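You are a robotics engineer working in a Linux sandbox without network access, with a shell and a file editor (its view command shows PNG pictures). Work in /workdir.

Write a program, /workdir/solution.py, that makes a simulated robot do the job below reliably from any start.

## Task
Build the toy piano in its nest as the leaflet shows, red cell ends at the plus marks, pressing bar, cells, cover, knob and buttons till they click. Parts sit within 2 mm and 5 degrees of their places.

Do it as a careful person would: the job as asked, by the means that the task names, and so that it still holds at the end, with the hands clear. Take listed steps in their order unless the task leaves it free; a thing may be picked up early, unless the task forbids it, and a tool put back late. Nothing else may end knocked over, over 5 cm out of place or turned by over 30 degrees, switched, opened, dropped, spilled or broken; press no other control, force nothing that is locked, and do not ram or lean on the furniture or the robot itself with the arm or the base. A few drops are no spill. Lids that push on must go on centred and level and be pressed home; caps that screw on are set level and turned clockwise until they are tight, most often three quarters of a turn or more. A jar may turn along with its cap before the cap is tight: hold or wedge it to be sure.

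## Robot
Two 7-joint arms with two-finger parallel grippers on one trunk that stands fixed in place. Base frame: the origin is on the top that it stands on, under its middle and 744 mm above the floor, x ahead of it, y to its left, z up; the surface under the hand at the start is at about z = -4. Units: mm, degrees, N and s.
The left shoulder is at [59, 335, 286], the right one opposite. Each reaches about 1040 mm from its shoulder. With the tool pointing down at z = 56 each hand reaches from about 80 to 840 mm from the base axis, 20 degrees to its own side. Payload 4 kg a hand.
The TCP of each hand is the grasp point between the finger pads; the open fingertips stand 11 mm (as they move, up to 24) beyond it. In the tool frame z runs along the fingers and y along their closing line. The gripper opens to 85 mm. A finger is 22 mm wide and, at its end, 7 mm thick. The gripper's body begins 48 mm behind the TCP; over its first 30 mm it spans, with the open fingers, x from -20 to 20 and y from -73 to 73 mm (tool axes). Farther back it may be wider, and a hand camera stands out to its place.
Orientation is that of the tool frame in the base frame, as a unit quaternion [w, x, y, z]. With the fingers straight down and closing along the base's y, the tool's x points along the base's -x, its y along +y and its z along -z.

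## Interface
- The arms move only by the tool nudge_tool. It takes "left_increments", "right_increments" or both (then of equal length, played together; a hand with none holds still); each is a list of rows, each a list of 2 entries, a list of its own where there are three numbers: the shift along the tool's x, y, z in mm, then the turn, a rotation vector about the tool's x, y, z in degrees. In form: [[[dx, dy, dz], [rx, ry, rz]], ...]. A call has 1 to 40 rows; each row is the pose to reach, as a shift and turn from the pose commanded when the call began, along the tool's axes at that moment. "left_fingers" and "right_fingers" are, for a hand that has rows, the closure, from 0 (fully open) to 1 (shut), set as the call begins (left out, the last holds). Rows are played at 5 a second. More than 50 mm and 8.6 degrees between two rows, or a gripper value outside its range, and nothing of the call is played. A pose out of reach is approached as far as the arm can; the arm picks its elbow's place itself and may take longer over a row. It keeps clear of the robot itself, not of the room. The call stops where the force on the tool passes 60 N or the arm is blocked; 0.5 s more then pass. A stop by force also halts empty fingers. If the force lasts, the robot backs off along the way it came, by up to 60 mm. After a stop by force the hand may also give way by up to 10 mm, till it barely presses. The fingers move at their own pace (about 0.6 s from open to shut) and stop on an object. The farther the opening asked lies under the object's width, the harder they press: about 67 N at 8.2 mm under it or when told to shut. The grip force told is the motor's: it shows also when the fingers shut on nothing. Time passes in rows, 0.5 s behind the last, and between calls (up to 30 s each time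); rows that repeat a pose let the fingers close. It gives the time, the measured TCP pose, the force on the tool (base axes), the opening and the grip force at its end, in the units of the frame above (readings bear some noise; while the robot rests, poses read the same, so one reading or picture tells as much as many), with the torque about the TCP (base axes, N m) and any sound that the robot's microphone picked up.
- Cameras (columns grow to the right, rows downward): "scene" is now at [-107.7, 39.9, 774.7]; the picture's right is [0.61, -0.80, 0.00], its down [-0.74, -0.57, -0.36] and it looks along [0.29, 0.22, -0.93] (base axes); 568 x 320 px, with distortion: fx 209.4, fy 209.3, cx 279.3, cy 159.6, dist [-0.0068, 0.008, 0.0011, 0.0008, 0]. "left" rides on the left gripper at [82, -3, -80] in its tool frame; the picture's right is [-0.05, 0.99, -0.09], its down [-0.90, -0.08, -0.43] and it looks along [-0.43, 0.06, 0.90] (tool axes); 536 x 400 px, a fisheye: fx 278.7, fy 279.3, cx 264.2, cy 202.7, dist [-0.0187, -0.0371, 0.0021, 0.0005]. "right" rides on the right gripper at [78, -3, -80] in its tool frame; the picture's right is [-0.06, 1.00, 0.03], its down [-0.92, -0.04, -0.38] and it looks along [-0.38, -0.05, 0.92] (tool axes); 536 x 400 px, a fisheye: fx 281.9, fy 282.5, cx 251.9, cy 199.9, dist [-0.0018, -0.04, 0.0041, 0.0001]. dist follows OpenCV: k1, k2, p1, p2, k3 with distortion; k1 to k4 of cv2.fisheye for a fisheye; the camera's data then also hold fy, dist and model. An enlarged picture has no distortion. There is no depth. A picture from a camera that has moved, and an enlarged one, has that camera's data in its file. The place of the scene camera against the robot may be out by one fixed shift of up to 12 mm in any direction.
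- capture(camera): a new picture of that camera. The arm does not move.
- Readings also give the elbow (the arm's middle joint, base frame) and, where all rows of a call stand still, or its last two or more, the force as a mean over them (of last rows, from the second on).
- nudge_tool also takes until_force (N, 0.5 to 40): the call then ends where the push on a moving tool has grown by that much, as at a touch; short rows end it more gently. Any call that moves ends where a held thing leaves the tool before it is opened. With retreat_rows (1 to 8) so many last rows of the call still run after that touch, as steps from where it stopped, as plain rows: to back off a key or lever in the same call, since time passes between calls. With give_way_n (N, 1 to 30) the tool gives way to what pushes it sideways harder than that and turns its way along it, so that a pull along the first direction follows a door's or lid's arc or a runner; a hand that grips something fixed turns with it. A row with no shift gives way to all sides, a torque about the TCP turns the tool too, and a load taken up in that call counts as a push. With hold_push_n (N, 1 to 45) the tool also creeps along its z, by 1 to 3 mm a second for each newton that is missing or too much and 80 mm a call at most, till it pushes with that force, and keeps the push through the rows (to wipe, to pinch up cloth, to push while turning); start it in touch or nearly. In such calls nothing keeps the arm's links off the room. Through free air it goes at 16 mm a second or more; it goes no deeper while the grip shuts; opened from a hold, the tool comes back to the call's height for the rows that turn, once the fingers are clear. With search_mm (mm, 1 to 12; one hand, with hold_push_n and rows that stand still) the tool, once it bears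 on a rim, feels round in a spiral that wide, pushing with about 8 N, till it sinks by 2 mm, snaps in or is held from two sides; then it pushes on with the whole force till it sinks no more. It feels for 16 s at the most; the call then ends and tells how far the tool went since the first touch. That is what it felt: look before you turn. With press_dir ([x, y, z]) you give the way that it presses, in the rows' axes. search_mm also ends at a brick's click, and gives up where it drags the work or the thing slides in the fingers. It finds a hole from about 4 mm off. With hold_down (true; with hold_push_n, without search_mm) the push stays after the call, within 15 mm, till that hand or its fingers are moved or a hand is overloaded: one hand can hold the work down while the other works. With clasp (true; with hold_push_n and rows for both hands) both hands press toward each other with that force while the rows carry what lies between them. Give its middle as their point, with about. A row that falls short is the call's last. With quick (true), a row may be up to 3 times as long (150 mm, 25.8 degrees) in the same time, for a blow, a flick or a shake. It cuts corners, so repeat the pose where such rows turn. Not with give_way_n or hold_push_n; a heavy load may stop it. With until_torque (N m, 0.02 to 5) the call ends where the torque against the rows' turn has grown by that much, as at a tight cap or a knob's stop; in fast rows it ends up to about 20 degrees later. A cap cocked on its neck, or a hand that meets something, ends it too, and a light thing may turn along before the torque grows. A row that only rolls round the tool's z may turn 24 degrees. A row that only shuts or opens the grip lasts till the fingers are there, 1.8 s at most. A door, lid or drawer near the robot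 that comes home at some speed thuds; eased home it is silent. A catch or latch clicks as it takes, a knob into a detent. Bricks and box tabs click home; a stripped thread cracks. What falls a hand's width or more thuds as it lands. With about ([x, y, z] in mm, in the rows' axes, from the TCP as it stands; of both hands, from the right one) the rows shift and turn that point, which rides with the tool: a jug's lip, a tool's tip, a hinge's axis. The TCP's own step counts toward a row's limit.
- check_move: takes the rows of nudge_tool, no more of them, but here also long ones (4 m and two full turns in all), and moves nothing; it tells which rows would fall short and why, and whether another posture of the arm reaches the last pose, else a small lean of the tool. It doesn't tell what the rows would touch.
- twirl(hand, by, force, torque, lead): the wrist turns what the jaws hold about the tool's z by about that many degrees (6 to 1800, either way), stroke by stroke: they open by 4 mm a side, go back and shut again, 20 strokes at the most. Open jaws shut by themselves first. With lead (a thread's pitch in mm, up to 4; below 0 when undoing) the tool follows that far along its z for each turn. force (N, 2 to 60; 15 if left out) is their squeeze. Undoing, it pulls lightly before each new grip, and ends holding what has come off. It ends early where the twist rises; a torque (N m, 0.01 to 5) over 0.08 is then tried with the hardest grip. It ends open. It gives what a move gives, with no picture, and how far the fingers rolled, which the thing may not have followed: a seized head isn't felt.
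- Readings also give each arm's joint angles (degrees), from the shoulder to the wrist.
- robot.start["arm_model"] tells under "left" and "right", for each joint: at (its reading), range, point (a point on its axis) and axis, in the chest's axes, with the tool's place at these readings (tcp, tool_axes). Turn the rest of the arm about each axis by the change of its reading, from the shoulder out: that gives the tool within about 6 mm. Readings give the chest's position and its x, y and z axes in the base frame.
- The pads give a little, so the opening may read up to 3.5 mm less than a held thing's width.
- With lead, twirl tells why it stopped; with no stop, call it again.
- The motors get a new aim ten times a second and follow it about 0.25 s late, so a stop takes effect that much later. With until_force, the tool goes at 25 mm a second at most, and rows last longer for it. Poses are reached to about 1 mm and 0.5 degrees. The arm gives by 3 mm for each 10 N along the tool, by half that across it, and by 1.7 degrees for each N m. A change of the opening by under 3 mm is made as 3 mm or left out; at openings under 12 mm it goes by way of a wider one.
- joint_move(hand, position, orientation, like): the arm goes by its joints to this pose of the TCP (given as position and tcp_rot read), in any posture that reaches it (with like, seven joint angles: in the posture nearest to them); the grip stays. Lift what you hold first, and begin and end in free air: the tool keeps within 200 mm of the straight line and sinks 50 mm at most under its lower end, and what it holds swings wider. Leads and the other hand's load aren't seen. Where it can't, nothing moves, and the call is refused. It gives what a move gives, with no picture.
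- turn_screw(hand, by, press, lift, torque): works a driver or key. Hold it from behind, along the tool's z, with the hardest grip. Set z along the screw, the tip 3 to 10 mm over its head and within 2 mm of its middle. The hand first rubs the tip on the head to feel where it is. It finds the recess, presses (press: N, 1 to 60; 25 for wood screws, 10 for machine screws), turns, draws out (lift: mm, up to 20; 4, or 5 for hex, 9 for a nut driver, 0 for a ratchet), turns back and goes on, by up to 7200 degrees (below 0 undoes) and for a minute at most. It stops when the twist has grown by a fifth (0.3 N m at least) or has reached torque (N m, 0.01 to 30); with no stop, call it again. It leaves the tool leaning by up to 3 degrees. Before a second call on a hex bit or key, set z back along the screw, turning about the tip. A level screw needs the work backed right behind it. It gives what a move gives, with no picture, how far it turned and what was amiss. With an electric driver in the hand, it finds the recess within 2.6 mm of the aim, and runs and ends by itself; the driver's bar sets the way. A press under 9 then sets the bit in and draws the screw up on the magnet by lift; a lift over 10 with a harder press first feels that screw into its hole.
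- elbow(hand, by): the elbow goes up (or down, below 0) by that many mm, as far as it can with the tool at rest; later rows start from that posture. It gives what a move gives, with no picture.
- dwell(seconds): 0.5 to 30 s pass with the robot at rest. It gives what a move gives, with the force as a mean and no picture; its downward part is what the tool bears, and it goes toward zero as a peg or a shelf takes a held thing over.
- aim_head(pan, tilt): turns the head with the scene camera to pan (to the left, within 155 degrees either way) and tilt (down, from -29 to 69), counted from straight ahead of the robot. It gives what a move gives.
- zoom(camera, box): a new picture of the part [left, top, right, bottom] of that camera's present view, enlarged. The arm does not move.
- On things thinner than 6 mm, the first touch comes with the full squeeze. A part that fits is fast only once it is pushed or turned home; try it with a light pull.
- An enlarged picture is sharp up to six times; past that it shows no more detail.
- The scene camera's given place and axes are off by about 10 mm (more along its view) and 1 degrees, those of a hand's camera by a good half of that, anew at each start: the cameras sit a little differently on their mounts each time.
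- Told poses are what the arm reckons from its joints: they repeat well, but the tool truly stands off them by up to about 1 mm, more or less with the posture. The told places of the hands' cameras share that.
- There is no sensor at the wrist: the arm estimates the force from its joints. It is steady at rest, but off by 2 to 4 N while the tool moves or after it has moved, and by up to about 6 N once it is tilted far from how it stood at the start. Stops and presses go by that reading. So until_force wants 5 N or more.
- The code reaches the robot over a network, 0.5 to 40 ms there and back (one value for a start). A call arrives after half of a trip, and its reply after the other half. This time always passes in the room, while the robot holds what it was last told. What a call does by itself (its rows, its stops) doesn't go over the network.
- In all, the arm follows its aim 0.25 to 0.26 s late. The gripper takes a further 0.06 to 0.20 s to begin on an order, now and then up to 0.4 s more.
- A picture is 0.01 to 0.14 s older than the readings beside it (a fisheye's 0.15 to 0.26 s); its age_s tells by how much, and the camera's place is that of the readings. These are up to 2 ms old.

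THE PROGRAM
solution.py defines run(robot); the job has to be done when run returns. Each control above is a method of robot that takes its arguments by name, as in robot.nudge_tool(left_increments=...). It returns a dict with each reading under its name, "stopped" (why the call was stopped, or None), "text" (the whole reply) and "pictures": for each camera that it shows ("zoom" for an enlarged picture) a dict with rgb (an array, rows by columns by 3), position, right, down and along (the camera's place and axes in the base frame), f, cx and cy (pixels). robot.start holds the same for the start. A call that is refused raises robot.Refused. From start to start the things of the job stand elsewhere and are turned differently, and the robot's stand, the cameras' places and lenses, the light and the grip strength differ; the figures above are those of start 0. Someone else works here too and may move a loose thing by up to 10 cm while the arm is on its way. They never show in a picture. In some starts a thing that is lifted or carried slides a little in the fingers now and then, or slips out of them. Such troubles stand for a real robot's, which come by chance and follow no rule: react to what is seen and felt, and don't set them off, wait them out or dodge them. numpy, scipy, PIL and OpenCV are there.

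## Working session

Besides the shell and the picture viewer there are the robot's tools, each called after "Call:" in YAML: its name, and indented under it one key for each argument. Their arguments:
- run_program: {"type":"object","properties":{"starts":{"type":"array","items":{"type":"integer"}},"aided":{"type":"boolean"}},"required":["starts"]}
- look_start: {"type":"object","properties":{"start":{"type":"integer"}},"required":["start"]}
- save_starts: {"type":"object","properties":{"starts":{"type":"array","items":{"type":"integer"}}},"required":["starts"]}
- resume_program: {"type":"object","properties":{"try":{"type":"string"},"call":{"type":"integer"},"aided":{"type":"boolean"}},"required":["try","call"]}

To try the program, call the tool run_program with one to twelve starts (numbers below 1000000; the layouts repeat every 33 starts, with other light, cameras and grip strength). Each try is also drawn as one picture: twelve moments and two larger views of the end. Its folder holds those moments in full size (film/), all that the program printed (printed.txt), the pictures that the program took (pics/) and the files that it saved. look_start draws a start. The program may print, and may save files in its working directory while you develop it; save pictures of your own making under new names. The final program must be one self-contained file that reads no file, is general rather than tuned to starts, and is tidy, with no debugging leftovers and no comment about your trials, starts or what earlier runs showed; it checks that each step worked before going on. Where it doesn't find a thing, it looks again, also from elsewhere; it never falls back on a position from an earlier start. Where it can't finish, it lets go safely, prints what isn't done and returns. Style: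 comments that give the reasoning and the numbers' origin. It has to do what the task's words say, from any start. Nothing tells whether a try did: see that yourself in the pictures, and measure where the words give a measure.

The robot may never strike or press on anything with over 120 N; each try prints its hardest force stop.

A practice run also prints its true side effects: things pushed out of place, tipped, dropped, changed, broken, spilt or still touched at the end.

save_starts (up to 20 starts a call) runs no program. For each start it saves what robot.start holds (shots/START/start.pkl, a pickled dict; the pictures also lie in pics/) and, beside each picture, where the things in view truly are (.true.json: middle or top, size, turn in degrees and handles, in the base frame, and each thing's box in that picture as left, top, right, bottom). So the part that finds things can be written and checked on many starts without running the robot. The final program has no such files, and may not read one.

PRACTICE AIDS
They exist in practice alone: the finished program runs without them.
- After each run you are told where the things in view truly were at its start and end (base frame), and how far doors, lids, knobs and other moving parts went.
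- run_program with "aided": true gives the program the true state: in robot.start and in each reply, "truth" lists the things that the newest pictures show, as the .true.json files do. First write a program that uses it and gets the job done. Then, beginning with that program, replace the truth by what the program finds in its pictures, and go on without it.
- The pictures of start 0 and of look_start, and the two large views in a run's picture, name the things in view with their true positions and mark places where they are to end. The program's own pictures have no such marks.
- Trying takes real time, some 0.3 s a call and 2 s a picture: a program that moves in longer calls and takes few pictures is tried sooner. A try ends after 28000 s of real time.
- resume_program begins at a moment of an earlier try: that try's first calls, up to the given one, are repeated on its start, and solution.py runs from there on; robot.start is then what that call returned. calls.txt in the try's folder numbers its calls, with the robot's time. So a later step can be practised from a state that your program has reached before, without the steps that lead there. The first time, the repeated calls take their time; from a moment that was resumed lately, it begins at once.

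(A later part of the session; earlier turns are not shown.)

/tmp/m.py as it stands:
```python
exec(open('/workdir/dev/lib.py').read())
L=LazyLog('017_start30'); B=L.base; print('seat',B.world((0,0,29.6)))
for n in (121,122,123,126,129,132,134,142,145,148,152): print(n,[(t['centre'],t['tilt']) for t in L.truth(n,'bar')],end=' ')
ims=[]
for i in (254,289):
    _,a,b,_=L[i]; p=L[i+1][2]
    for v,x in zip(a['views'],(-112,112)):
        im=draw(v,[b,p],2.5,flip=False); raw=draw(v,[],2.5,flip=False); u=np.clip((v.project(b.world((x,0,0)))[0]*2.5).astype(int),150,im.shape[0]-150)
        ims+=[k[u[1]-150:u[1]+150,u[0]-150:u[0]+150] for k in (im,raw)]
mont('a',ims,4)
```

```bash
cd /workdir && grep -E "TRY|PLAN|FALLEN|SETBACK|END|click|60 N" runs/051_start253/dev.txt | cut -c1-260
```

```text
1098.5 TRY ck513 key bar 
1119.4 SETBACK key bar: it is not where it was thought to be
1119.4 TRY ck521 key bar astray
1131.4 FALLEN #6 key bar [4, 3, 2] sc 0.72 n 1176 [569.28 -54.32   1.56] up [-0.02 -0.85  0.52] cpu 7 [([569.0, -55.0, 2.0], 120)]
1131.4 PLAN key bar [569.28 -54.32   1.56] tilt 0 SLIDE
1186.6 TRY ck539 key bar astray
1198.6 FALLEN #10 key bar [7, 6, 5] sc 0.41 n 1176 [566.33 231.43  -3.95] up [ 0. -0.  1.] cpu 6 []
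1198.6 PLAN key bar [566.33 231.43  -3.95] tilt 0 left Grip [28  0] 14 0 0 0 
1236.9    c565 nudge l press<press_till_click<insert 6 {'hold_push_n': 15, 'press_dir': [0.1, 0.01, 0.99]} p [326.4, -94.3, 58.9] F [-1.6, 2.8, 14.9] o 13.9 28.9 q [57, 45, -4, 88, 8, 52, 26]  
1238.6    c566 nudge l press<press_till_click<insert 6 {'hold_push_n': 25, 'press_dir': [0.1, 0.01, 0.99]} p [326.4, -94.3, 58.8] F [-2.1, 4.6, 25.2] o 13.9 28.4 q [57, 45, -4, 88, 8, 51, 26]  
1240.3    c567 nudge l press<press_till_click<insert 6 {'hold_push_n': 35, 'press_dir': [0.1, 0.01, 0.99]} p [326.3, -94.1, 58.7] F [-2.6, 4.8, 33.6] o 13.9 29.0 q [57, 45, -4, 89, 8, 50, 26]  
1241.1    c568 nudge l press<press_till_click<insert 6 {'hold_push_n': 8, 'press_dir': [0.09, 0.01, 1.0]} p [326.1, -93.9, 59.0] F [0.8, -0.1, 0.5] o 13.9 28.7 q [57, 45, -5, 89, 8, 50, 26] STOP stopped in row 2 (left hand): the force on the tool passed its li
1255.4    c578 nudge l press<press_till_click<press_home 6 {'hold_push_n': 15, 'press_dir': [-0.0, -0.0, 1.0]} p [327.5, -64.2, 60.1] F [-0.2, 0.9, 15.2] o 0.0 23.8 q [52, 40, -7, 99, 7, 41, 29]  
1257.1    c579 nudge l press<press_till_click<press_home 6 {'hold_push_n': 25, 'press_dir': [-0.0, 0.0, 1.0]} p [327.5, -64.3, 60.0] F [-1.8, 3.7, 25.2] o 0.0 24.1 q [52, 40, -7, 99, 7, 41, 28]  
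1258.8    c580 nudge l press<press_till_click<press_home 6 {'hold_push_n': 35, 'press_dir': [-0.0, 0.0, 1.0]} p [327.5, -64.2, 60.0] F [-2.6, 3.7, 35.7] o 0.0 23.6 q [52, 40, -7, 99, 7, 40, 28]  
1260.5    c581 nudge l press<press_till_click<press_home 6 {'hold_push_n': 45, 'press_dir': [-0.0, 0.01, 1.0]} p [327.4, -64.2, 59.9] F [-3.1, 4.8, 44.9] o 0.0 23.5 q [52, 40, -6, 100, 7, 40, 28]  
1262.4    c582 nudge l move<press_till_click<press_home 7  p [327.4, -64.2, 59.9] F [-3.8, 5.8, 48.9] o 0.0 23.8 q [52, 40, -6, 100, 7, 40, 28]  
1264.1    c583 nudge l press<press_till_click<press_home 6 {'hold_push_n': 8, 'press_dir': [-0.01, 0.01, 1.0]} p [327.6, -64.3, 60.1] F [0.0, -1.2, 7.9] o 0.0 23.3 q [51, 40, -7, 99, 7, 41, 28]  
1265.8 SETBACK key bar: it does not click
1265.8 TRY ck584 key bar astray
1275.5 FALLEN #120 key bar [19, 18, 17] sc 0.56 n 1176 [327.28 -63.87  32.55] up [-0. -0. -1.] cpu 9 [([327.0, -64.0, 32.0], 180)]
1275.5 PLAN key bar [327.28 -63.87  32.55] tilt 180 left Pinch [1 0 4] 14 90 0 46 
1357.5 TRY ck613 key bar astray
1371.1 FALLEN #150 key bar [23, 22, 21] sc 0.82 n 1176 [185.02  -1.64  -4.16] up [0. 0. 1.] cpu 7 [([185.0, -2.0, -4.0], 0)]
1371.1 PLAN key bar [185.02  -1.64  -4.16] tilt 0 right Grip [28  0] 14 0 0 0 
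1413.1    c642 nudge r press<press_till_click<insert 6 {'hold_push_n': 15, 'press_dir': [-0.0, 0.0, 1.0]} p [326.5, -91.9, 54.1] F [-2.8, 0.0, 13.2] o 13.9 27.0 q [58, 32, 22, 123, -25, 29, -108]  {'heard': 'snap'}
1419.1 SETBACK All parts are fitted, but these do not look right: cover, purple knob, red button, yellow button, green button.
1430.2 END cpu 49 views 45
```

```bash
cd /workdir && for s in 254 255 265; do echo == $s; grep -E "(TRY|PLAN|FALLEN|SETBACK).*cell" runs/049_start$s/dev.txt | cut -c1-190; done
```

```text
== 254
 854.6 TRY ck457 cell 1 
 859.5 PLAN cell 1 [411.78 -60.5    8.67] tilt 1 right Grip [20  0] 14.3 180 0 40 ('ASIDE', array([310.  ,   0.6 ,   5.18]))
 889.4 TRY ck473 cell 1 
 891.9 PLAN cell 1 [310.86  -1.14   3.59] tilt 0 right Grip [0 0] 14.3 180 0 3 
 921.9 TRY ck494 cell 2 
 926.5 PLAN cell 2 [313.36 -70.27   3.64] tilt 0 right Grip [0 0] 14.3 180 0 0 
 957.6 TRY ck516 cell 3 
 961.7 PLAN cell 3 [381.01 126.32   3.51] tilt 1 right Grip [-20   0] 14.3 180 30 131 ('ASIDE', array([284.4 ,  25.  ,   5.18]))
 978.0 SETBACK cell 3: the fingers met something beside it
 980.4 TRY ck526 cell 3 
1000.0 PLAN cell 3 [381.16 127.5    4.86] tilt 0 left Grip [0 0] 14.3 0 0 229 
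1010.7 SETBACK cell 3: the fingers met something beside it
1013.1 TRY ck540 cell 3 
1020.5 PLAN cell 3 [379.92 127.3    4.03] tilt 1 left Grip [0 0] 50.4 90 0 181 ('ASIDE', array([310.  ,   0.6 ,   5.18]))
1033.6 SETBACK cell 3: the fingers met something beside it
1036.0 TRY ck550 cell 3 
1061.0 PLAN cell 3 [381.1  126.3    3.27] tilt 0 right Grip [20  0] 14.3 0 20 224 ('ASIDE', array([284.4 ,  25.  ,   5.18]))
1071.9 SETBACK cell 3: the fingers met something beside it
1074.3 TRY ck565 cell 3 
1077.0 PLAN cell 3 [380.96 126.29   3.41] tilt 0 right Grip [-20   0] 14.3 180 20 246 ('ASIDE', array([310.  , -25.6 ,   5.18]))
1096.6 SETBACK cell 3: the fingers met something beside it
1099.5 TRY ck577 cell 3 astray
1124.7 FALLEN #628 cell 3 [166, 165, 164] sc 0.68 n 556 [380.36 126.11   3.22] up [-0.01 -0.    1.  ] cpu 2 [([381.0, 127.0, 4.0], 116)]
1124.7 PLAN cell 3 [380.36 126.11   3.22] tilt 0 left Pinch [0 0 0] 50.4 -90 0 324 
1170.7 TRY ck606 cell 3 astray
1188.4 FALLEN #644 cell 3 [170, 169, 168] sc 0.95 n 611 [310.63  -0.19   3.99] up [-0.02  0.    1.  ] cpu 2 [([311.0, 0.0, 4.0], 116)]
1188.4 PLAN cell 3 [310.63  -0.19   3.99] tilt 1 left Grip [0 0] 14.3 180 0 16 
== 255
 834.8 TRY ck460 cell 1 
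 841.2 PLAN cell 1 [ 373.94 -519.66   15.32] tilt 0 right Grip [0 0] 50.4 90 0 40 ('ASIDE', array([360.61,  25.  ,   7.01]))
 874.0 TRY ck475 cell 1 
 878.6 PLAN cell 1 [361.1   35.92   9.67] tilt 0 right Grip [0 0] 14.3 0 0 0 
 909.8 TRY ck498 cell 2 
 912.8 PLAN cell 2 [ 354.51 -431.42   15.24] tilt 0 right Grip [0 0] 50.4 90 0 40 ('ASIDE', array([360.61,  25.  ,   7.01]))
 931.1 SETBACK cell 2: it slipped out of the fingers
 933.6 TRY ck509 cell 2 astray
 945.6 FALLEN #832 cell 2 [154, 153, 152] sc 0.00 n 696 [ 422.44 -265.96   29.37] up [-0.68  0.    0.74] cpu 2 []
 945.6 SETBACK cell 2: it is not where it was thought to be
 945.6 TRY ck518 cell 2 astray
 960.9 FALLEN #845 cell 2 [158, 157, 156] sc 0.86 n 608 [ 503.22 -244.84   13.61] up [0.09 0.   1.  ] cpu 2 [([502.0, -246.0, 15.0], 38)]
 960.9 PLAN cell 2 [ 503.22 -244.84   13.61] tilt 5 left Pinch [-20   0   0] 14.3 -90 20 183 
 994.6 SETBACK cell 2: the fingers met something beside it
 997.0 TRY ck540 cell 2 astray
1006.2 FALLEN #861 cell 2 [162, 161, 160] sc 0.79 n 578 [ 498.84 -241.49   12.06] up [0.01 0.   1.  ] cpu 3 [([499.0, -242.0, 12.0], 54)]
1006.2 PLAN cell 2 [ 498.84 -241.49   12.06] tilt 1 left Pinch [0 0 0] 50.4 90 20 220 
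1021.6 SETBACK cell 2: the fingers met something beside it
1024.5 TRY ck553 cell 2 astray
1032.8 FALLEN #877 cell 2 [166, 165, 164] sc 0.79 n 581 [ 498.92 -241.73   11.97] up [ 0.01 -0.    1.  ] cpu 3 [([499.0, -242.0, 12.0], 54)]
1032.8 PLAN cell 2 [ 498.92 -241.73   11.97] tilt 0 left Pinch [10  0  0] 14.3 -90 0 244 
1052.0 SETBACK cell 2: the fingers met something beside it
1054.5 TRY ck566 cell 2 astray
1063.6 FALLEN #893 cell 2 [170, 169, 168] sc 0.81 n 578 [ 498.86 -241.53   11.62] up [ 0. -0.  1.] cpu 3 [([499.0, -242.0, 12.0], 54)]
1063.6 PLAN cell 2 [ 498.86 -241.53   11.62] tilt 0 right Pinch [-20   0   0] 14.3 -90 20 340 
1104.0 SETBACK cell 2: the fingers met something beside it
1106.4 TRY ck585 cell 2 astray
1128.5 FALLEN #909 cell 2 [174, 173, 172] sc 0.92 n 612 [ 499.61 -240.63   11.1 ] up [-0.  0.  1.] cpu 3 [([499.0, -242.0, 12.0], 54)]
1128.5 PLAN cell 2 [ 499.61 -240.63   11.1 ] tilt 0 right Pinch [0 0 0] 50.4 -90 0 434 
1149.8 SETBACK cell 2: the fingers met something beside it
1152.2 TRY ck602 cell 2 astray
1169.8 FALLEN #925 cell 2 [178, 177, 176] sc 0.91 n 613 [ 499.51 -240.57   11.05] up [-0.02  0.    1.  ] cpu 3 [([499.0, -242.0, 12.0], 54)]
1169.8 PLAN cell 2 [ 499.51 -240.57   11.05] tilt 1 right Pinch [-10   0   0] 14.3 90 20 452 
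1194.3 SETBACK cell 2: the fingers met something beside it
1196.8 TRY ck619 cell 2 astray
1213.6 FALLEN #941 cell 2 [182, 181, 180] sc 0.91 n 613 [ 499.7  -240.44   11.13] up [-0.01  0.    1.  ] cpu 3 [([499.0, -242.0, 12.0], 54)]
1213.6 PLAN cell 2 [ 499.7  -240.44   11.13] tilt 1 left Grip [-20   0] 14.3 0 13 582 
1285.0 TRY ck659 cell 3 
1301.4 PLAN cell 3 [ 345.02 -670.46    5.99] tilt 0 right Grip [0 0] 14.3 0 13 8 
== 265
 758.2 TRY ck428 cell 1 
 762.8 PLAN cell 1 [ 422.   -377.65    8.69] tilt 0 right Grip [0 0] 14.3 180 0 0 
 790.2 TRY ck448 cell 2 
 796.4 PLAN cell 2 [ 383.54 -217.9     2.95] tilt 0 right Grip [0 0] 14.3 0 13 76 
 805.3 SETBACK cell 2: the fingers met something beside it
 808.2 TRY ck459 cell 2 
 828.5 PLAN cell 2 [ 384.51 -217.7     2.98] tilt 0 left Grip [-20   0] 14.3 0 0 89 ('ASIDE', array([435.  ,   0.6 ,   3.61]))
 839.7 SETBACK cell 2: the fingers met something beside it
 842.6 TRY ck472 cell 2 
 845.1 PLAN cell 2 [ 384.2  -217.95    2.77] tilt 0 left Grip [0 0] 14.3 0 13 228 
 856.0 SETBACK cell 2: the fingers met something beside it
 858.4 TRY ck481 cell 2 
 877.2 PLAN cell 2 [ 384.81 -217.      2.81] tilt 0 right Grip [0 0] 50.4 90 0 155 ('ASIDE', array([435.  ,   0.6 ,   3.61]))
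 898.5 SETBACK cell 2: the fingers met something beside it
 900.9 TRY ck497 cell 2 
 914.3 PLAN cell 2 [ 383.66 -217.49    3.03] tilt 0 left Grip [0 0] 14.3 180 20 275 
 957.2 TRY ck523 cell 3 
 977.3 PLAN cell 3 [ 356.92 -515.48    3.19] tilt 0 right Grip [0 0] 14.3 180 0 6 
```

```bash
cd /workdir && for x in "254 957 962" "265 790 797" "255 1024 1033"; do set -- $x; awk -v a=$2 -v b=$3 '$1>=a && $1<=b' runs/049_start$1/dev.txt | grep -E " view " | cut -c1-80; done; cat dev/m.py | head -30; grep -n "def press\b" -A48 src/f_arm.py
```

```text
 961.7  view 154 right look_from<inspect<advance
 796.4  view 143 right look_from<inspect<advance
1027.1  view 164 left look_from<examine<advance
1030.0  view 165 left look_from<examine<advance
1032.8  view 166 left look_from<examine<advance
# m.py cols scale run:item ...  (item vN or fN[.k])
exec(open('/workdir/dev/lib.py').read())
cols,sc=int(sys.argv[1]),float(sys.argv[2]); ims=[]; cur=None
for a in sys.argv[3:]:
    if ':' in a: r,a=a.split(':'); r=r if '_' in r else int(r)
    if r!=cur: L=None; L=LazyLog(r); cur=r
    if a[0]=='v': ims.append(draw(L.view(int(a[1:])),[],sc,text='%s %s'%(r,a)))
    else:
        i,_,k=a[1:].partition('.'); e=L[int(i)]; ims.append(draw(e[1]['views'][int(k or 0)],[e[2]],sc,e[1].get('others',()),text='%s %s'%(r,a)))
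mont('a',ims,cols)
284:    def press(self, force, aside=0 * X, **options):
285-        """Pushes straight down with that force, and moves the aim that far aside meanwhile."""
286-        poses = [shift(aside * min(row / 3, 1)) @ self.aim for row in range(1, 7)]
287-        return self.play(poses, hold_push_n=force, press_dir=(-self.aim[2, :3]).tolist(), **options)
288-
289-    def drag(self, way, force):
290-        """Goes that way at 15 mm a second, pushing down all the while."""
291-        poses = straight(self.aim, shift(way) @ self.aim, 3)
292-        for first in range(0, len(poses), 30):
293-            if self.play(poses[first:first + 30], hold_push_n=force, press_dir=(-self.aim[2, :3]).tolist())["stopped"]:
294-                break
295-
296-    def press_till_click(self, most):
297-        """Pushes harder step by step, with that many newtons at most, and then lightly again.
298-
299-        A stretched arm bends under the load, and would drive the tool up to 9 mm aside, which cocks
300-        the part or slides off it. So each step takes back the drift and the side force (0.2 mm a
301-        newton) that the last one left, and half as much again for what it will bring. Past 5 mm
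302-        in all, the elbow lags so far that the arm counts as blocked, and relaxes.
303-        """
304-        start, rest = self.pose, self.read("ft_force")
305-        taken_back = 0 * X
306-        for force in (15, 25, 35, 45):
307-            drift = ((self.pose - start)[:3, 3] - 0.2 * (self.read("ft_force") - rest)) * (1, 1, 0)
308-            if self.rig.clicked or force > most + 8 or np.linalg.norm(drift) > 6:
309-                break
310-            before, taken_back = taken_back, taken_back + 1.5 * drift
311-            taken_back *= 5 / max(np.linalg.norm(taken_back), 5)
312-            if self.press(min(force, most), before - taken_back)["stopped"] and not self.rig.clicked:
313-                taken_back = 0 * X
314-                self.press(min(force, most))
315-        if not self.rig.clicked and most > 45 and self.read("ft_force")[2] > 40:
316-            # The stiffest catches take 42 N, and the force read may be 4 N off: 2 mm more give some 5 N more.
317-            self.move(shift(Z * -2) @ self.aim, 0.5)
318-        if self.read("ft_force")[2] > 14:
319-            self.press(8, taken_back)
320-
321-    def ease(self):
322-        """Takes most of a push off, but not all, so as not to pull; the arm gives by 0.3 mm a newton."""
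323-        for _ in range(3):
324-            if self.read("ft_force")[2] > 14:
325-                self.move(shift(Z * 0.3 * (self.read("ft_force")[2] - 6)) @ self.aim)
326-
327-    def release(self, spare):
328-        """Opens by that much, and draws the fingers up along their pads. Openings under 12 mm would overshoot."""
329-        self.load = None
330-        self.ease()
331-        self.grip(max(self.opening + spare, 12.5))
332-        self.play(straight(self.aim, raised(self.aim, 25), 8))
```

```bash
cd /workdir && python3 dev/m.py 3 0.9 049_start254:v154 049_start265:v143 049_start255:v166; for x in "254 961 1100" "265 796 915"; do set -- $x; echo == $1; awk -v a=$2 -v b=$3 '$1>=a && $1<=b' runs/049_start$1/dev.txt | grep -E "feel<take.*STOP|PLAN" | cut -c1-135; grep PARTS runs/049_start$1/dev.txt | grep -o "\] [01]\.[0-9]* \[.*"; done
```

```text
== 254
 961.7 PLAN cell 3 [381.01 126.32   3.51] tilt 1 right Grip [-20   0] 14.3 180 30 131 ('ASIDE', array([284.4 ,  25.  ,   5.18]))
1000.0 PLAN cell 3 [381.16 127.5    4.86] tilt 0 left Grip [0 0] 14.3 0 0 229 
1010.7    c538 nudge l move<feel<take 6 {'until_force': 8} p [380.6, 127.0, 33.6] F [-0.4, 1.8, 2.5] o 22.4 0.1 q [19, 38, -18, 118, 25
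1020.5 PLAN cell 3 [379.92 127.3    4.03] tilt 1 left Grip [0 0] 50.4 90 0 181 ('ASIDE', array([310.  ,   0.6 ,   5.18]))
1061.0 PLAN cell 3 [381.1  126.3    3.27] tilt 0 right Grip [20  0] 14.3 0 20 224 ('ASIDE', array([284.4 ,  25.  ,   5.18]))
1071.9    c563 nudge r move<feel<take 6 {'until_force': 8} p [365.7, 126.5, 33.5] F [-1.2, -1.7, 2.0] o 22.1 0.0 q [39, 60, -20, 66, 1,
1077.0 PLAN cell 3 [380.96 126.29   3.41] tilt 0 right Grip [-20   0] 14.3 180 20 246 ('ASIDE', array([310.  , -25.6 ,   5.18]))
1096.6    c575 nudge r move<feel<take 7 {'until_force': 8} p [395.8, 126.9, 31.0] F [-3.0, -1.5, 2.2] o 22.4 0.1 q [72, 48, 13, 94, 18,
] 1.005110568200792 [290.35 276.92   7.32] -86.12115936701622
== 265
 796.4 PLAN cell 2 [ 383.54 -217.9     2.95] tilt 0 right Grip [0 0] 14.3 0 13 76 
 828.5 PLAN cell 2 [ 384.51 -217.7     2.98] tilt 0 left Grip [-20   0] 14.3 0 0 89 ('ASIDE', array([435.  ,   0.6 ,   3.61]))
 845.1 PLAN cell 2 [ 384.2  -217.95    2.77] tilt 0 left Grip [0 0] 14.3 0 13 228 
 877.2 PLAN cell 2 [ 384.81 -217.      2.81] tilt 0 right Grip [0 0] 50.4 90 0 155 ('ASIDE', array([435.  ,   0.6 ,   3.61]))
 898.5    c495 nudge r move<feel<take 7 {'until_force': 8} p [383.1, -215.6, 24.7] F [-0.3, 0.9, 2.3] o 58.0 0.2 q [31, 35, 15, 127, -2
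 914.3 PLAN cell 2 [ 383.66 -217.49    3.03] tilt 0 left Grip [0 0] 14.3 180 20 275 
] 1.0019283595247985 [311.88 -55.6    7.12] -88.90405385154793
```

View /workdir/v/a.png

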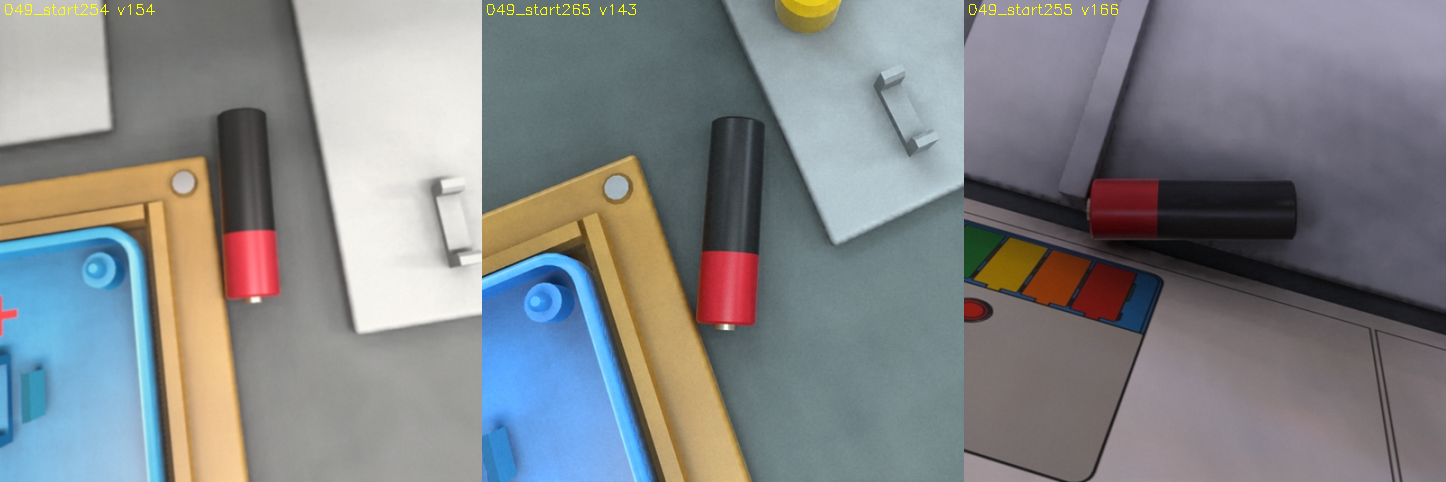

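```bash
cd /workdir && for x in "265 797 806" "265 832 840" "265 848 857" "265 890 899" "254 970 979" "254 1003 1011" "254 1025 1034"; do set -- $x; echo == $x; awk -v a=$2 -v b=$3 '$1>=a && $1<=b' runs/049_start$1/dev.txt | grep -E "<take" | grep -E "nudge" | tail -3| sed 's/q \[[^]]*\]//' | cut -c1-170; done; grep -n "def feel" -A26 src/f_arm.py; grep -n "def fingertip\b" -B2 -A32 src/f_arm.py; grep -n "def crowding" -A50 src/j_plan.py
```

```text
== 265 797 806
 801.8    c454 nudge r move<feel<take 7 {'until_force': 8} p [385.5, -218.7, 48.3] F [1.2, 0.4, 1.5] o 22.8 0.1   
 803.6    c456 nudge r move<feel<take 5 {'until_force': 8} p [385.8, -218.6, 37.1] F [0.2, 0.9, -0.3] o 22.8 0.1   
 805.3    c457 nudge r move<feel<take 6 {'until_force': 8} p [386.1, -218.8, 27.6] F [0.3, -1.7, 5.9] o 22.4 0.0   
== 265 832 840
 836.2    c467 nudge l move<feel<take 7 {'until_force': 8} p [402.5, -225.7, 46.5] F [-0.1, 0.1, 0.2] o 22.0 0.1   
 837.8    c469 nudge l move<feel<take 5 {'until_force': 8} p [401.9, -225.4, 36.8] F [0.7, 0.4, 0.0] o 22.0 0.0   
 839.7    c470 nudge l move<feel<take 7 {'until_force': 8} p [402.4, -226.0, 26.8] F [-1.2, 2.3, 3.6] o 22.0 0.1   
== 265 848 857
 852.6    c476 nudge l move<feel<take 7 {'until_force': 8} p [386.9, -218.8, 48.0] F [0.0, 0.7, 0.6] o 22.4 0.1   
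 854.3    c478 nudge l move<feel<take 5 {'until_force': 8} p [386.5, -219.0, 37.3] F [0.2, 1.0, 0.5] o 22.4 0.1   
 856.0    c479 nudge l move<feel<take 6 {'until_force': 8} p [386.8, -219.3, 27.2] F [-0.1, 0.7, 3.1] o 22.4 0.1   
== 265 890 899
 895.1    c492 nudge r move<feel<take 8 {'until_force': 8} p [384.6, -217.1, 43.5] F [-0.4, -0.3, 1.0] o 58.0 0.0   
 896.7    c494 nudge r move<feel<take 5 {'until_force': 8} p [382.9, -216.1, 33.9] F [1.3, 0.1, 0.8] o 58.0 0.0   
 898.5    c495 nudge r move<feel<take 7 {'until_force': 8} p [383.1, -215.6, 24.7] F [-0.3, 0.9, 2.3] o 58.0 0.2  STOP stopped in row 6 (right hand): the force on the too
== 254 970 979
 974.5    c521 nudge r move<feel<take 8 {'until_force': 8} p [394.0, 126.5, 47.6] F [-3.4, 0.1, 3.1] o 22.4 0.0   
 976.1    c523 nudge r move<feel<take 5 {'until_force': 8} p [394.5, 126.0, 37.0] F [-3.1, -0.4, 3.8] o 22.4 0.0   
 978.0    c524 nudge r move<feel<take 7 {'until_force': 8} p [395.3, 126.9, 26.6] F [-2.5, -1.0, 5.9] o 22.4 0.0   
== 254 1003 1011
1007.9    c535 nudge l move<feel<take 7 {'until_force': 8} p [381.1, 127.3, 48.8] F [-0.4, 1.0, 1.1] o 22.1 0.0   
1009.5    c537 nudge l move<feel<take 5 {'until_force': 8} p [381.0, 127.0, 37.5] F [-0.7, 1.7, 1.5] o 22.1 0.1   
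1010.7    c538 nudge l move<feel<take 6 {'until_force': 8} p [380.6, 127.0, 33.6] F [-0.4, 1.8, 2.5] o 22.4 0.1  STOP stopped in row 4 (left hand): the force on the tool 
== 254 1025 1034
1030.3    c545 nudge l move<feel<take 8 {'until_force': 8} p [378.5, 127.6, 44.1] F [-0.5, 1.8, 0.3] o 58.5 0.0   
1031.9    c547 nudge l move<feel<take 4 {'until_force': 8} p [380.0, 127.5, 34.2] F [-1.0, 1.7, 0.2] o 58.5 0.1   
1033.6    c548 nudge l move<feel<take 6 {'until_force': 8} p [380.9, 127.6, 24.8] F [-0.2, 1.7, 4.5] o 58.5 0.7   
278:    def feel(self, T, step=5):
279-        """A slow move that ends at a touch; gives how far short it ended."""
280-        if "out of reach" in self.move(T, step, until_force=8)["text"] and not self.near(T, 3):
281-            raise Setback(f"the {self.side} hand fell short")
282-        return gap(self.pose, T)[0]
283-
284-    def press(self, force, aside=0 * X, **options):
285-        """Pushes straight down with that force, and moves the aim that far aside meanwhile."""
286-        poses = [shift(aside * min(row / 3, 1)) @ self.aim for row in range(1, 7)]
287-        return self.play(poses, hold_push_n=force, press_dir=(-self.aim[2, :3]).tolist(), **options)
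288-
289-    def drag(self, way, force):
290-        """Goes that way at 15 mm a second, pushing down all the while."""
291-        poses = straight(self.aim, shift(way) @ self.aim, 3)
292-        for first in range(0, len(poses), 30):
293-            if self.play(poses[first:first + 30], hold_push_n=force, press_dir=(-self.aim[2, :3]).tolist())["stopped"]:
294-                break
295-
296-    def press_till_click(self, most):
297-        """Pushes harder step by step, with that many newtons at most, and then lightly again.
298-
299-        A stretched arm bends under the load, and would drive the tool up to 9 mm aside, which cocks
300-        the part or slides off it. So each step takes back the drift and the side force (0.2 mm a
301-        newton) that the last one left, and half as much again for what it will bring. Past 5 mm
302-        in all, the elbow lags so far that the arm counts as blocked, and relaxes.
303-        """
304-        start, rest = self.pose, self.read("ft_force")
37:def crowding(T, opening, obstacles):
38-    """How many of the fingers' points lie in or under these bodies."""
39-    points = apply(T, finger_points(opening))
40-    return sum(body.shape.hides(body.local(points), body.local(T[:3, 3] + 1e4 * Z), 0.2).sum() for body in obstacles)
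41-
42-
43-def clutter(view, body, T, opening):
44-    """A cost for the edges that the view shows beside the body, where the fingertips would come down.
45-
46-    A few millimetres of a cradle outweigh a detour. The edges beside a long part are mostly those of its rack, well below it.
47-    """
48-    tip = fingertip(opening)
49-    profile = ((11.5, -3, 0), (11.5, 7.5, 0), (11.5, -3, 8), (11.5, 7.5, 8), (8.5, 11.5, 8))
50-    prints = [apply(T, [(a * x, g * (opening / 2 + y), tip - z) for a in (-1, 1) for x, y, z in profile]) for g in (-1, 1)]
51-    px = view.f / view.project(body.middle)[1]
52-    own = view.silhouette([body.world(corners) for corners in body.shape.solids()])
53-    own = cv2.dilate(own, np.ones((int(3 * px) | 1,) * 2))
54-    steps, details = (np.count_nonzero(edges & (view.silhouette(prints) > own)) / px for edges in (view.steps, view.details))
55-    return min(1.5 * steps + 22 * np.sqrt(details), 30 if body.size > 150 else 200)
56-
57-
58-@dataclass(frozen=True)
59-class Manner:
60-    """How a part sits in a hand."""
61-    arm: Arm
62-    grip: object        # a Grip or a Pinch
63-    heading: int
64-    tilt: int
65-
66-
67-def roomy_grips(grip, body, obstacles):
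68-    """The grip moved along the body to where the fingers have most room: between two fins, they have 1 mm to spare."""
69-    grips = [replace(grip, place=(grip.place[0] + x, 0), cost=abs(x) / 3) for x in span(14, 1)]
70-    found = []
71-    for tilt, yaw in itertools.product((0, 13), (0, 180)):
72-        crowds = [crowding(raised(body.pose @ turn(Z * yaw) @ grasp_pose(other, body.scale, 0, tilt), 3),
73-                           grip.width * body.scale + TAKE_GAP, obstacles) + other.cost for other in grips]
74-        found.append(grips[2 + np.argmin(np.convolve(crowds, (1, 2, 3, 2, 1), "valid"))])
75-    return found
76-
77-
78-def holds(arms, kind, grips, body, spare, hindrance):
79-    """The ways to hold the body, as {manner: (cost, grasp)}, each at its best turn within the part's symmetry.
80-
81-    A cost of 10 is about as bad as a tilt of 20 degrees. hindrance(T, opening) gives the cost of what is in the way.
82-    """
83-    found = {}
84-    for grip, back, tilt in itertools.product(dict.fromkeys(grips), (0, 180), (0, 13, -13, 20, -20, 30, 40, 50)):
85-        if back and kind.repeat < 360:
86-            continue
87-        opening = grip.width * body.scale + spare
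```

```bash
cd /workdir && for r in runs/049_start* runs/047_start*; do grep -E "fit#.* misplaced" $r/dev.txt | tail -13 | awk -v r=$r '{for(i=1;i<=NF;i++) if($i=="sc") s=s" "$(i+1)} END{print substr(r,6), s}'; done; grep -E "fit#.* misplaced" runs/049_start256/dev.txt | sed -n '6,8p' | cut -c1-160; grep -E "(TRY|PLAN|SETBACK).*red key" runs/049_start256/dev.txt | cut -c1-170; grep -B4 "in the way on the free" runs/049_start263/dev.txt | sed 's/q \[[^]]*\]//' | cut -c1-170
```

```text
049_start253 
049_start254  0.81 0.82 0.93 0.86 0.89 0.84 0.74 0.93 0.78 0.96 0.94 0.91 0.87
049_start255  0.90 1.00 0.99 0.99 0.96 0.88 0.86 0.99 0.88 0.96 0.99 0.99 0.96
049_start256  0.86 0.96 1.00 0.72 0.93 0.63 0.85 0.84 0.76 0.75 0.97 0.95 1.00
049_start257  0.91 0.94 0.99 0.97 0.96 0.87 0.87 0.81 0.79 0.93 0.98 0.98 0.96
049_start258  0.93 0.87 1.00 0.98 0.96 0.92 0.88 0.87 0.79 0.99 1.00 0.96 0.93
049_start259  0.87 0.74 0.98 0.79 0.90 0.88 0.77 0.90 0.77 0.94 0.99 0.96 0.94
049_start260  0.85 0.92 0.97 0.95 0.96 0.89 0.92 0.92 0.81 0.99 0.96 0.97 0.99
049_start263  0.80 0.88 0.98 0.87 0.92 0.88 0.92 0.93 0.83 0.92 0.95 0.94 0.95
049_start264  0.79 0.90 0.87 0.86 0.88 0.93 0.99 0.74 0.83 0.94 0.95 0.91 0.88
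049_start265  0.90 0.92 0.97 0.94 0.89 0.87 0.87 0.91 0.81 0.91 0.98 0.97 0.96
047_start241  0.91 0.86 0.94 0.90 0.89 0.88 0.85 0.93 0.75 0.98 0.95 0.89 0.95
047_start242  0.89 0.91 0.94 0.90 0.97 0.91 0.89 0.97 0.87 0.98 0.97 0.92 1.00
047_start243  0.76 0.91 0.89 0.87 0.95 0.97 0.87 0.98 0.77 0.85 0.96 0.99 1.00
047_start244  0.94 1.00 1.00 0.93 0.95 0.92 0.87 0.96 0.81 1.00 0.99 0.99 0.96
047_start246  0.88 0.97 0.98 0.97 0.96 0.87 0.95 0.95 0.79 0.89 0.98 0.97 0.96
047_start247  0.85 0.89 0.95 0.94 0.93 0.91 0.84 0.99 0.84 1.00 0.97 0.98 0.98
047_start248  0.90 0.91 0.99 0.91 0.95 0.88 0.89 0.89 0.83 0.89 0.97 0.93 0.96
047_start249  0.89 0.88 0.96 1.00 0.95 0.96 0.88 0.97 0.79 0.97 1.00 0.95 0.96
047_start250  0.86 0.86 0.92 0.90 0.96 0.72 0.82 0.81 0.80 0.96 0.96 0.97 0.95
047_start251  0.88 0.95 0.99 0.91 0.88 0.72 0.90 0.89 0.82 0.95 0.98 0.94 0.96
047_start252  0.92 1.00 0.99 0.98 0.94 0.89 0.76 0.99 0.81 0.93 0.98 0.96 0.96
1487.0   fit#946 misplaced<build<run [208] sc 0.93 n 105 d [ 0.7   0.65 -0.56] [-0.72  0.22 -0.12] s 1.001
1487.0   fit#948 misplaced<build<run [209] sc 0.63 n 110 d [-0.69 -0.6   0.18] [ 0.23 -0.28  0.22] s 1.001
1487.0   fit#950 misplaced<build<run [210] sc 0.85 n 116 d [ 0.76 -0.47 -0.11] [-0.14  0.56 -0.37] s 1.001
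 409.2 TRY ck172 red key 
 432.1 PLAN red key [ 14.47 494.03  -0.77] tilt 3 right Grip [  0 -22] 8.1 270 30 53 ('ASIDE', array([562.87, -63.33,  -7.26]))
 438.2 SETBACK red key: the right hand has no free way
 438.2 TRY ck182 red key 
 444.3 PLAN red key [ 14.68 494.42  -0.29] tilt 1 right Grip [  0 -22] 8.1 270 20 59 ('ASIDE', array([562.87, -63.33,  -7.26]))
 449.8 SETBACK red key: the right hand has no free way
 449.8 TRY ck186 red key 
 455.8 PLAN red key [ 14.78 494.32   0.06] tilt 1 left Grip [  0 -22] 8.1 90 30 70 ('ASIDE', array([ 415.74, -100.  ,   -7.26]))
 512.9 TRY ck213 red key 
 520.3 PLAN red key [ 459.49 -100.9    -0.53] tilt 1 left Grip [  0 -22] 8.1 270 13 26 
 518.6    c298 nudge l move<fly<travel 3  p [462.6, 227.7, 93.6] F [-2.4, -1.7, -0.8] o 8.1 58.3   
 522.7    c299 nudge l fly<travel<set_aside 18  p [253.5, 93.0, 92.9] F [-0.2, 2.0, -0.5] o 8.1 57.7   
 526.8    c300 nudge l fly<travel<set_aside 18  p [216.2, -49.8, 92.6] F [1.1, -1.4, 0.6] o 8.1 57.5   
 529.5    c301 nudge l move<feel<set_aside 13 {'until_force': 8} p [215.6, -49.9, 51.1] F [-2.3, -0.5, 3.0] o 8.1 57.9  STOP stopped in row 11 (left hand): the force on t
 529.5 SETBACK purple key: something is in the way on the free spot
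```

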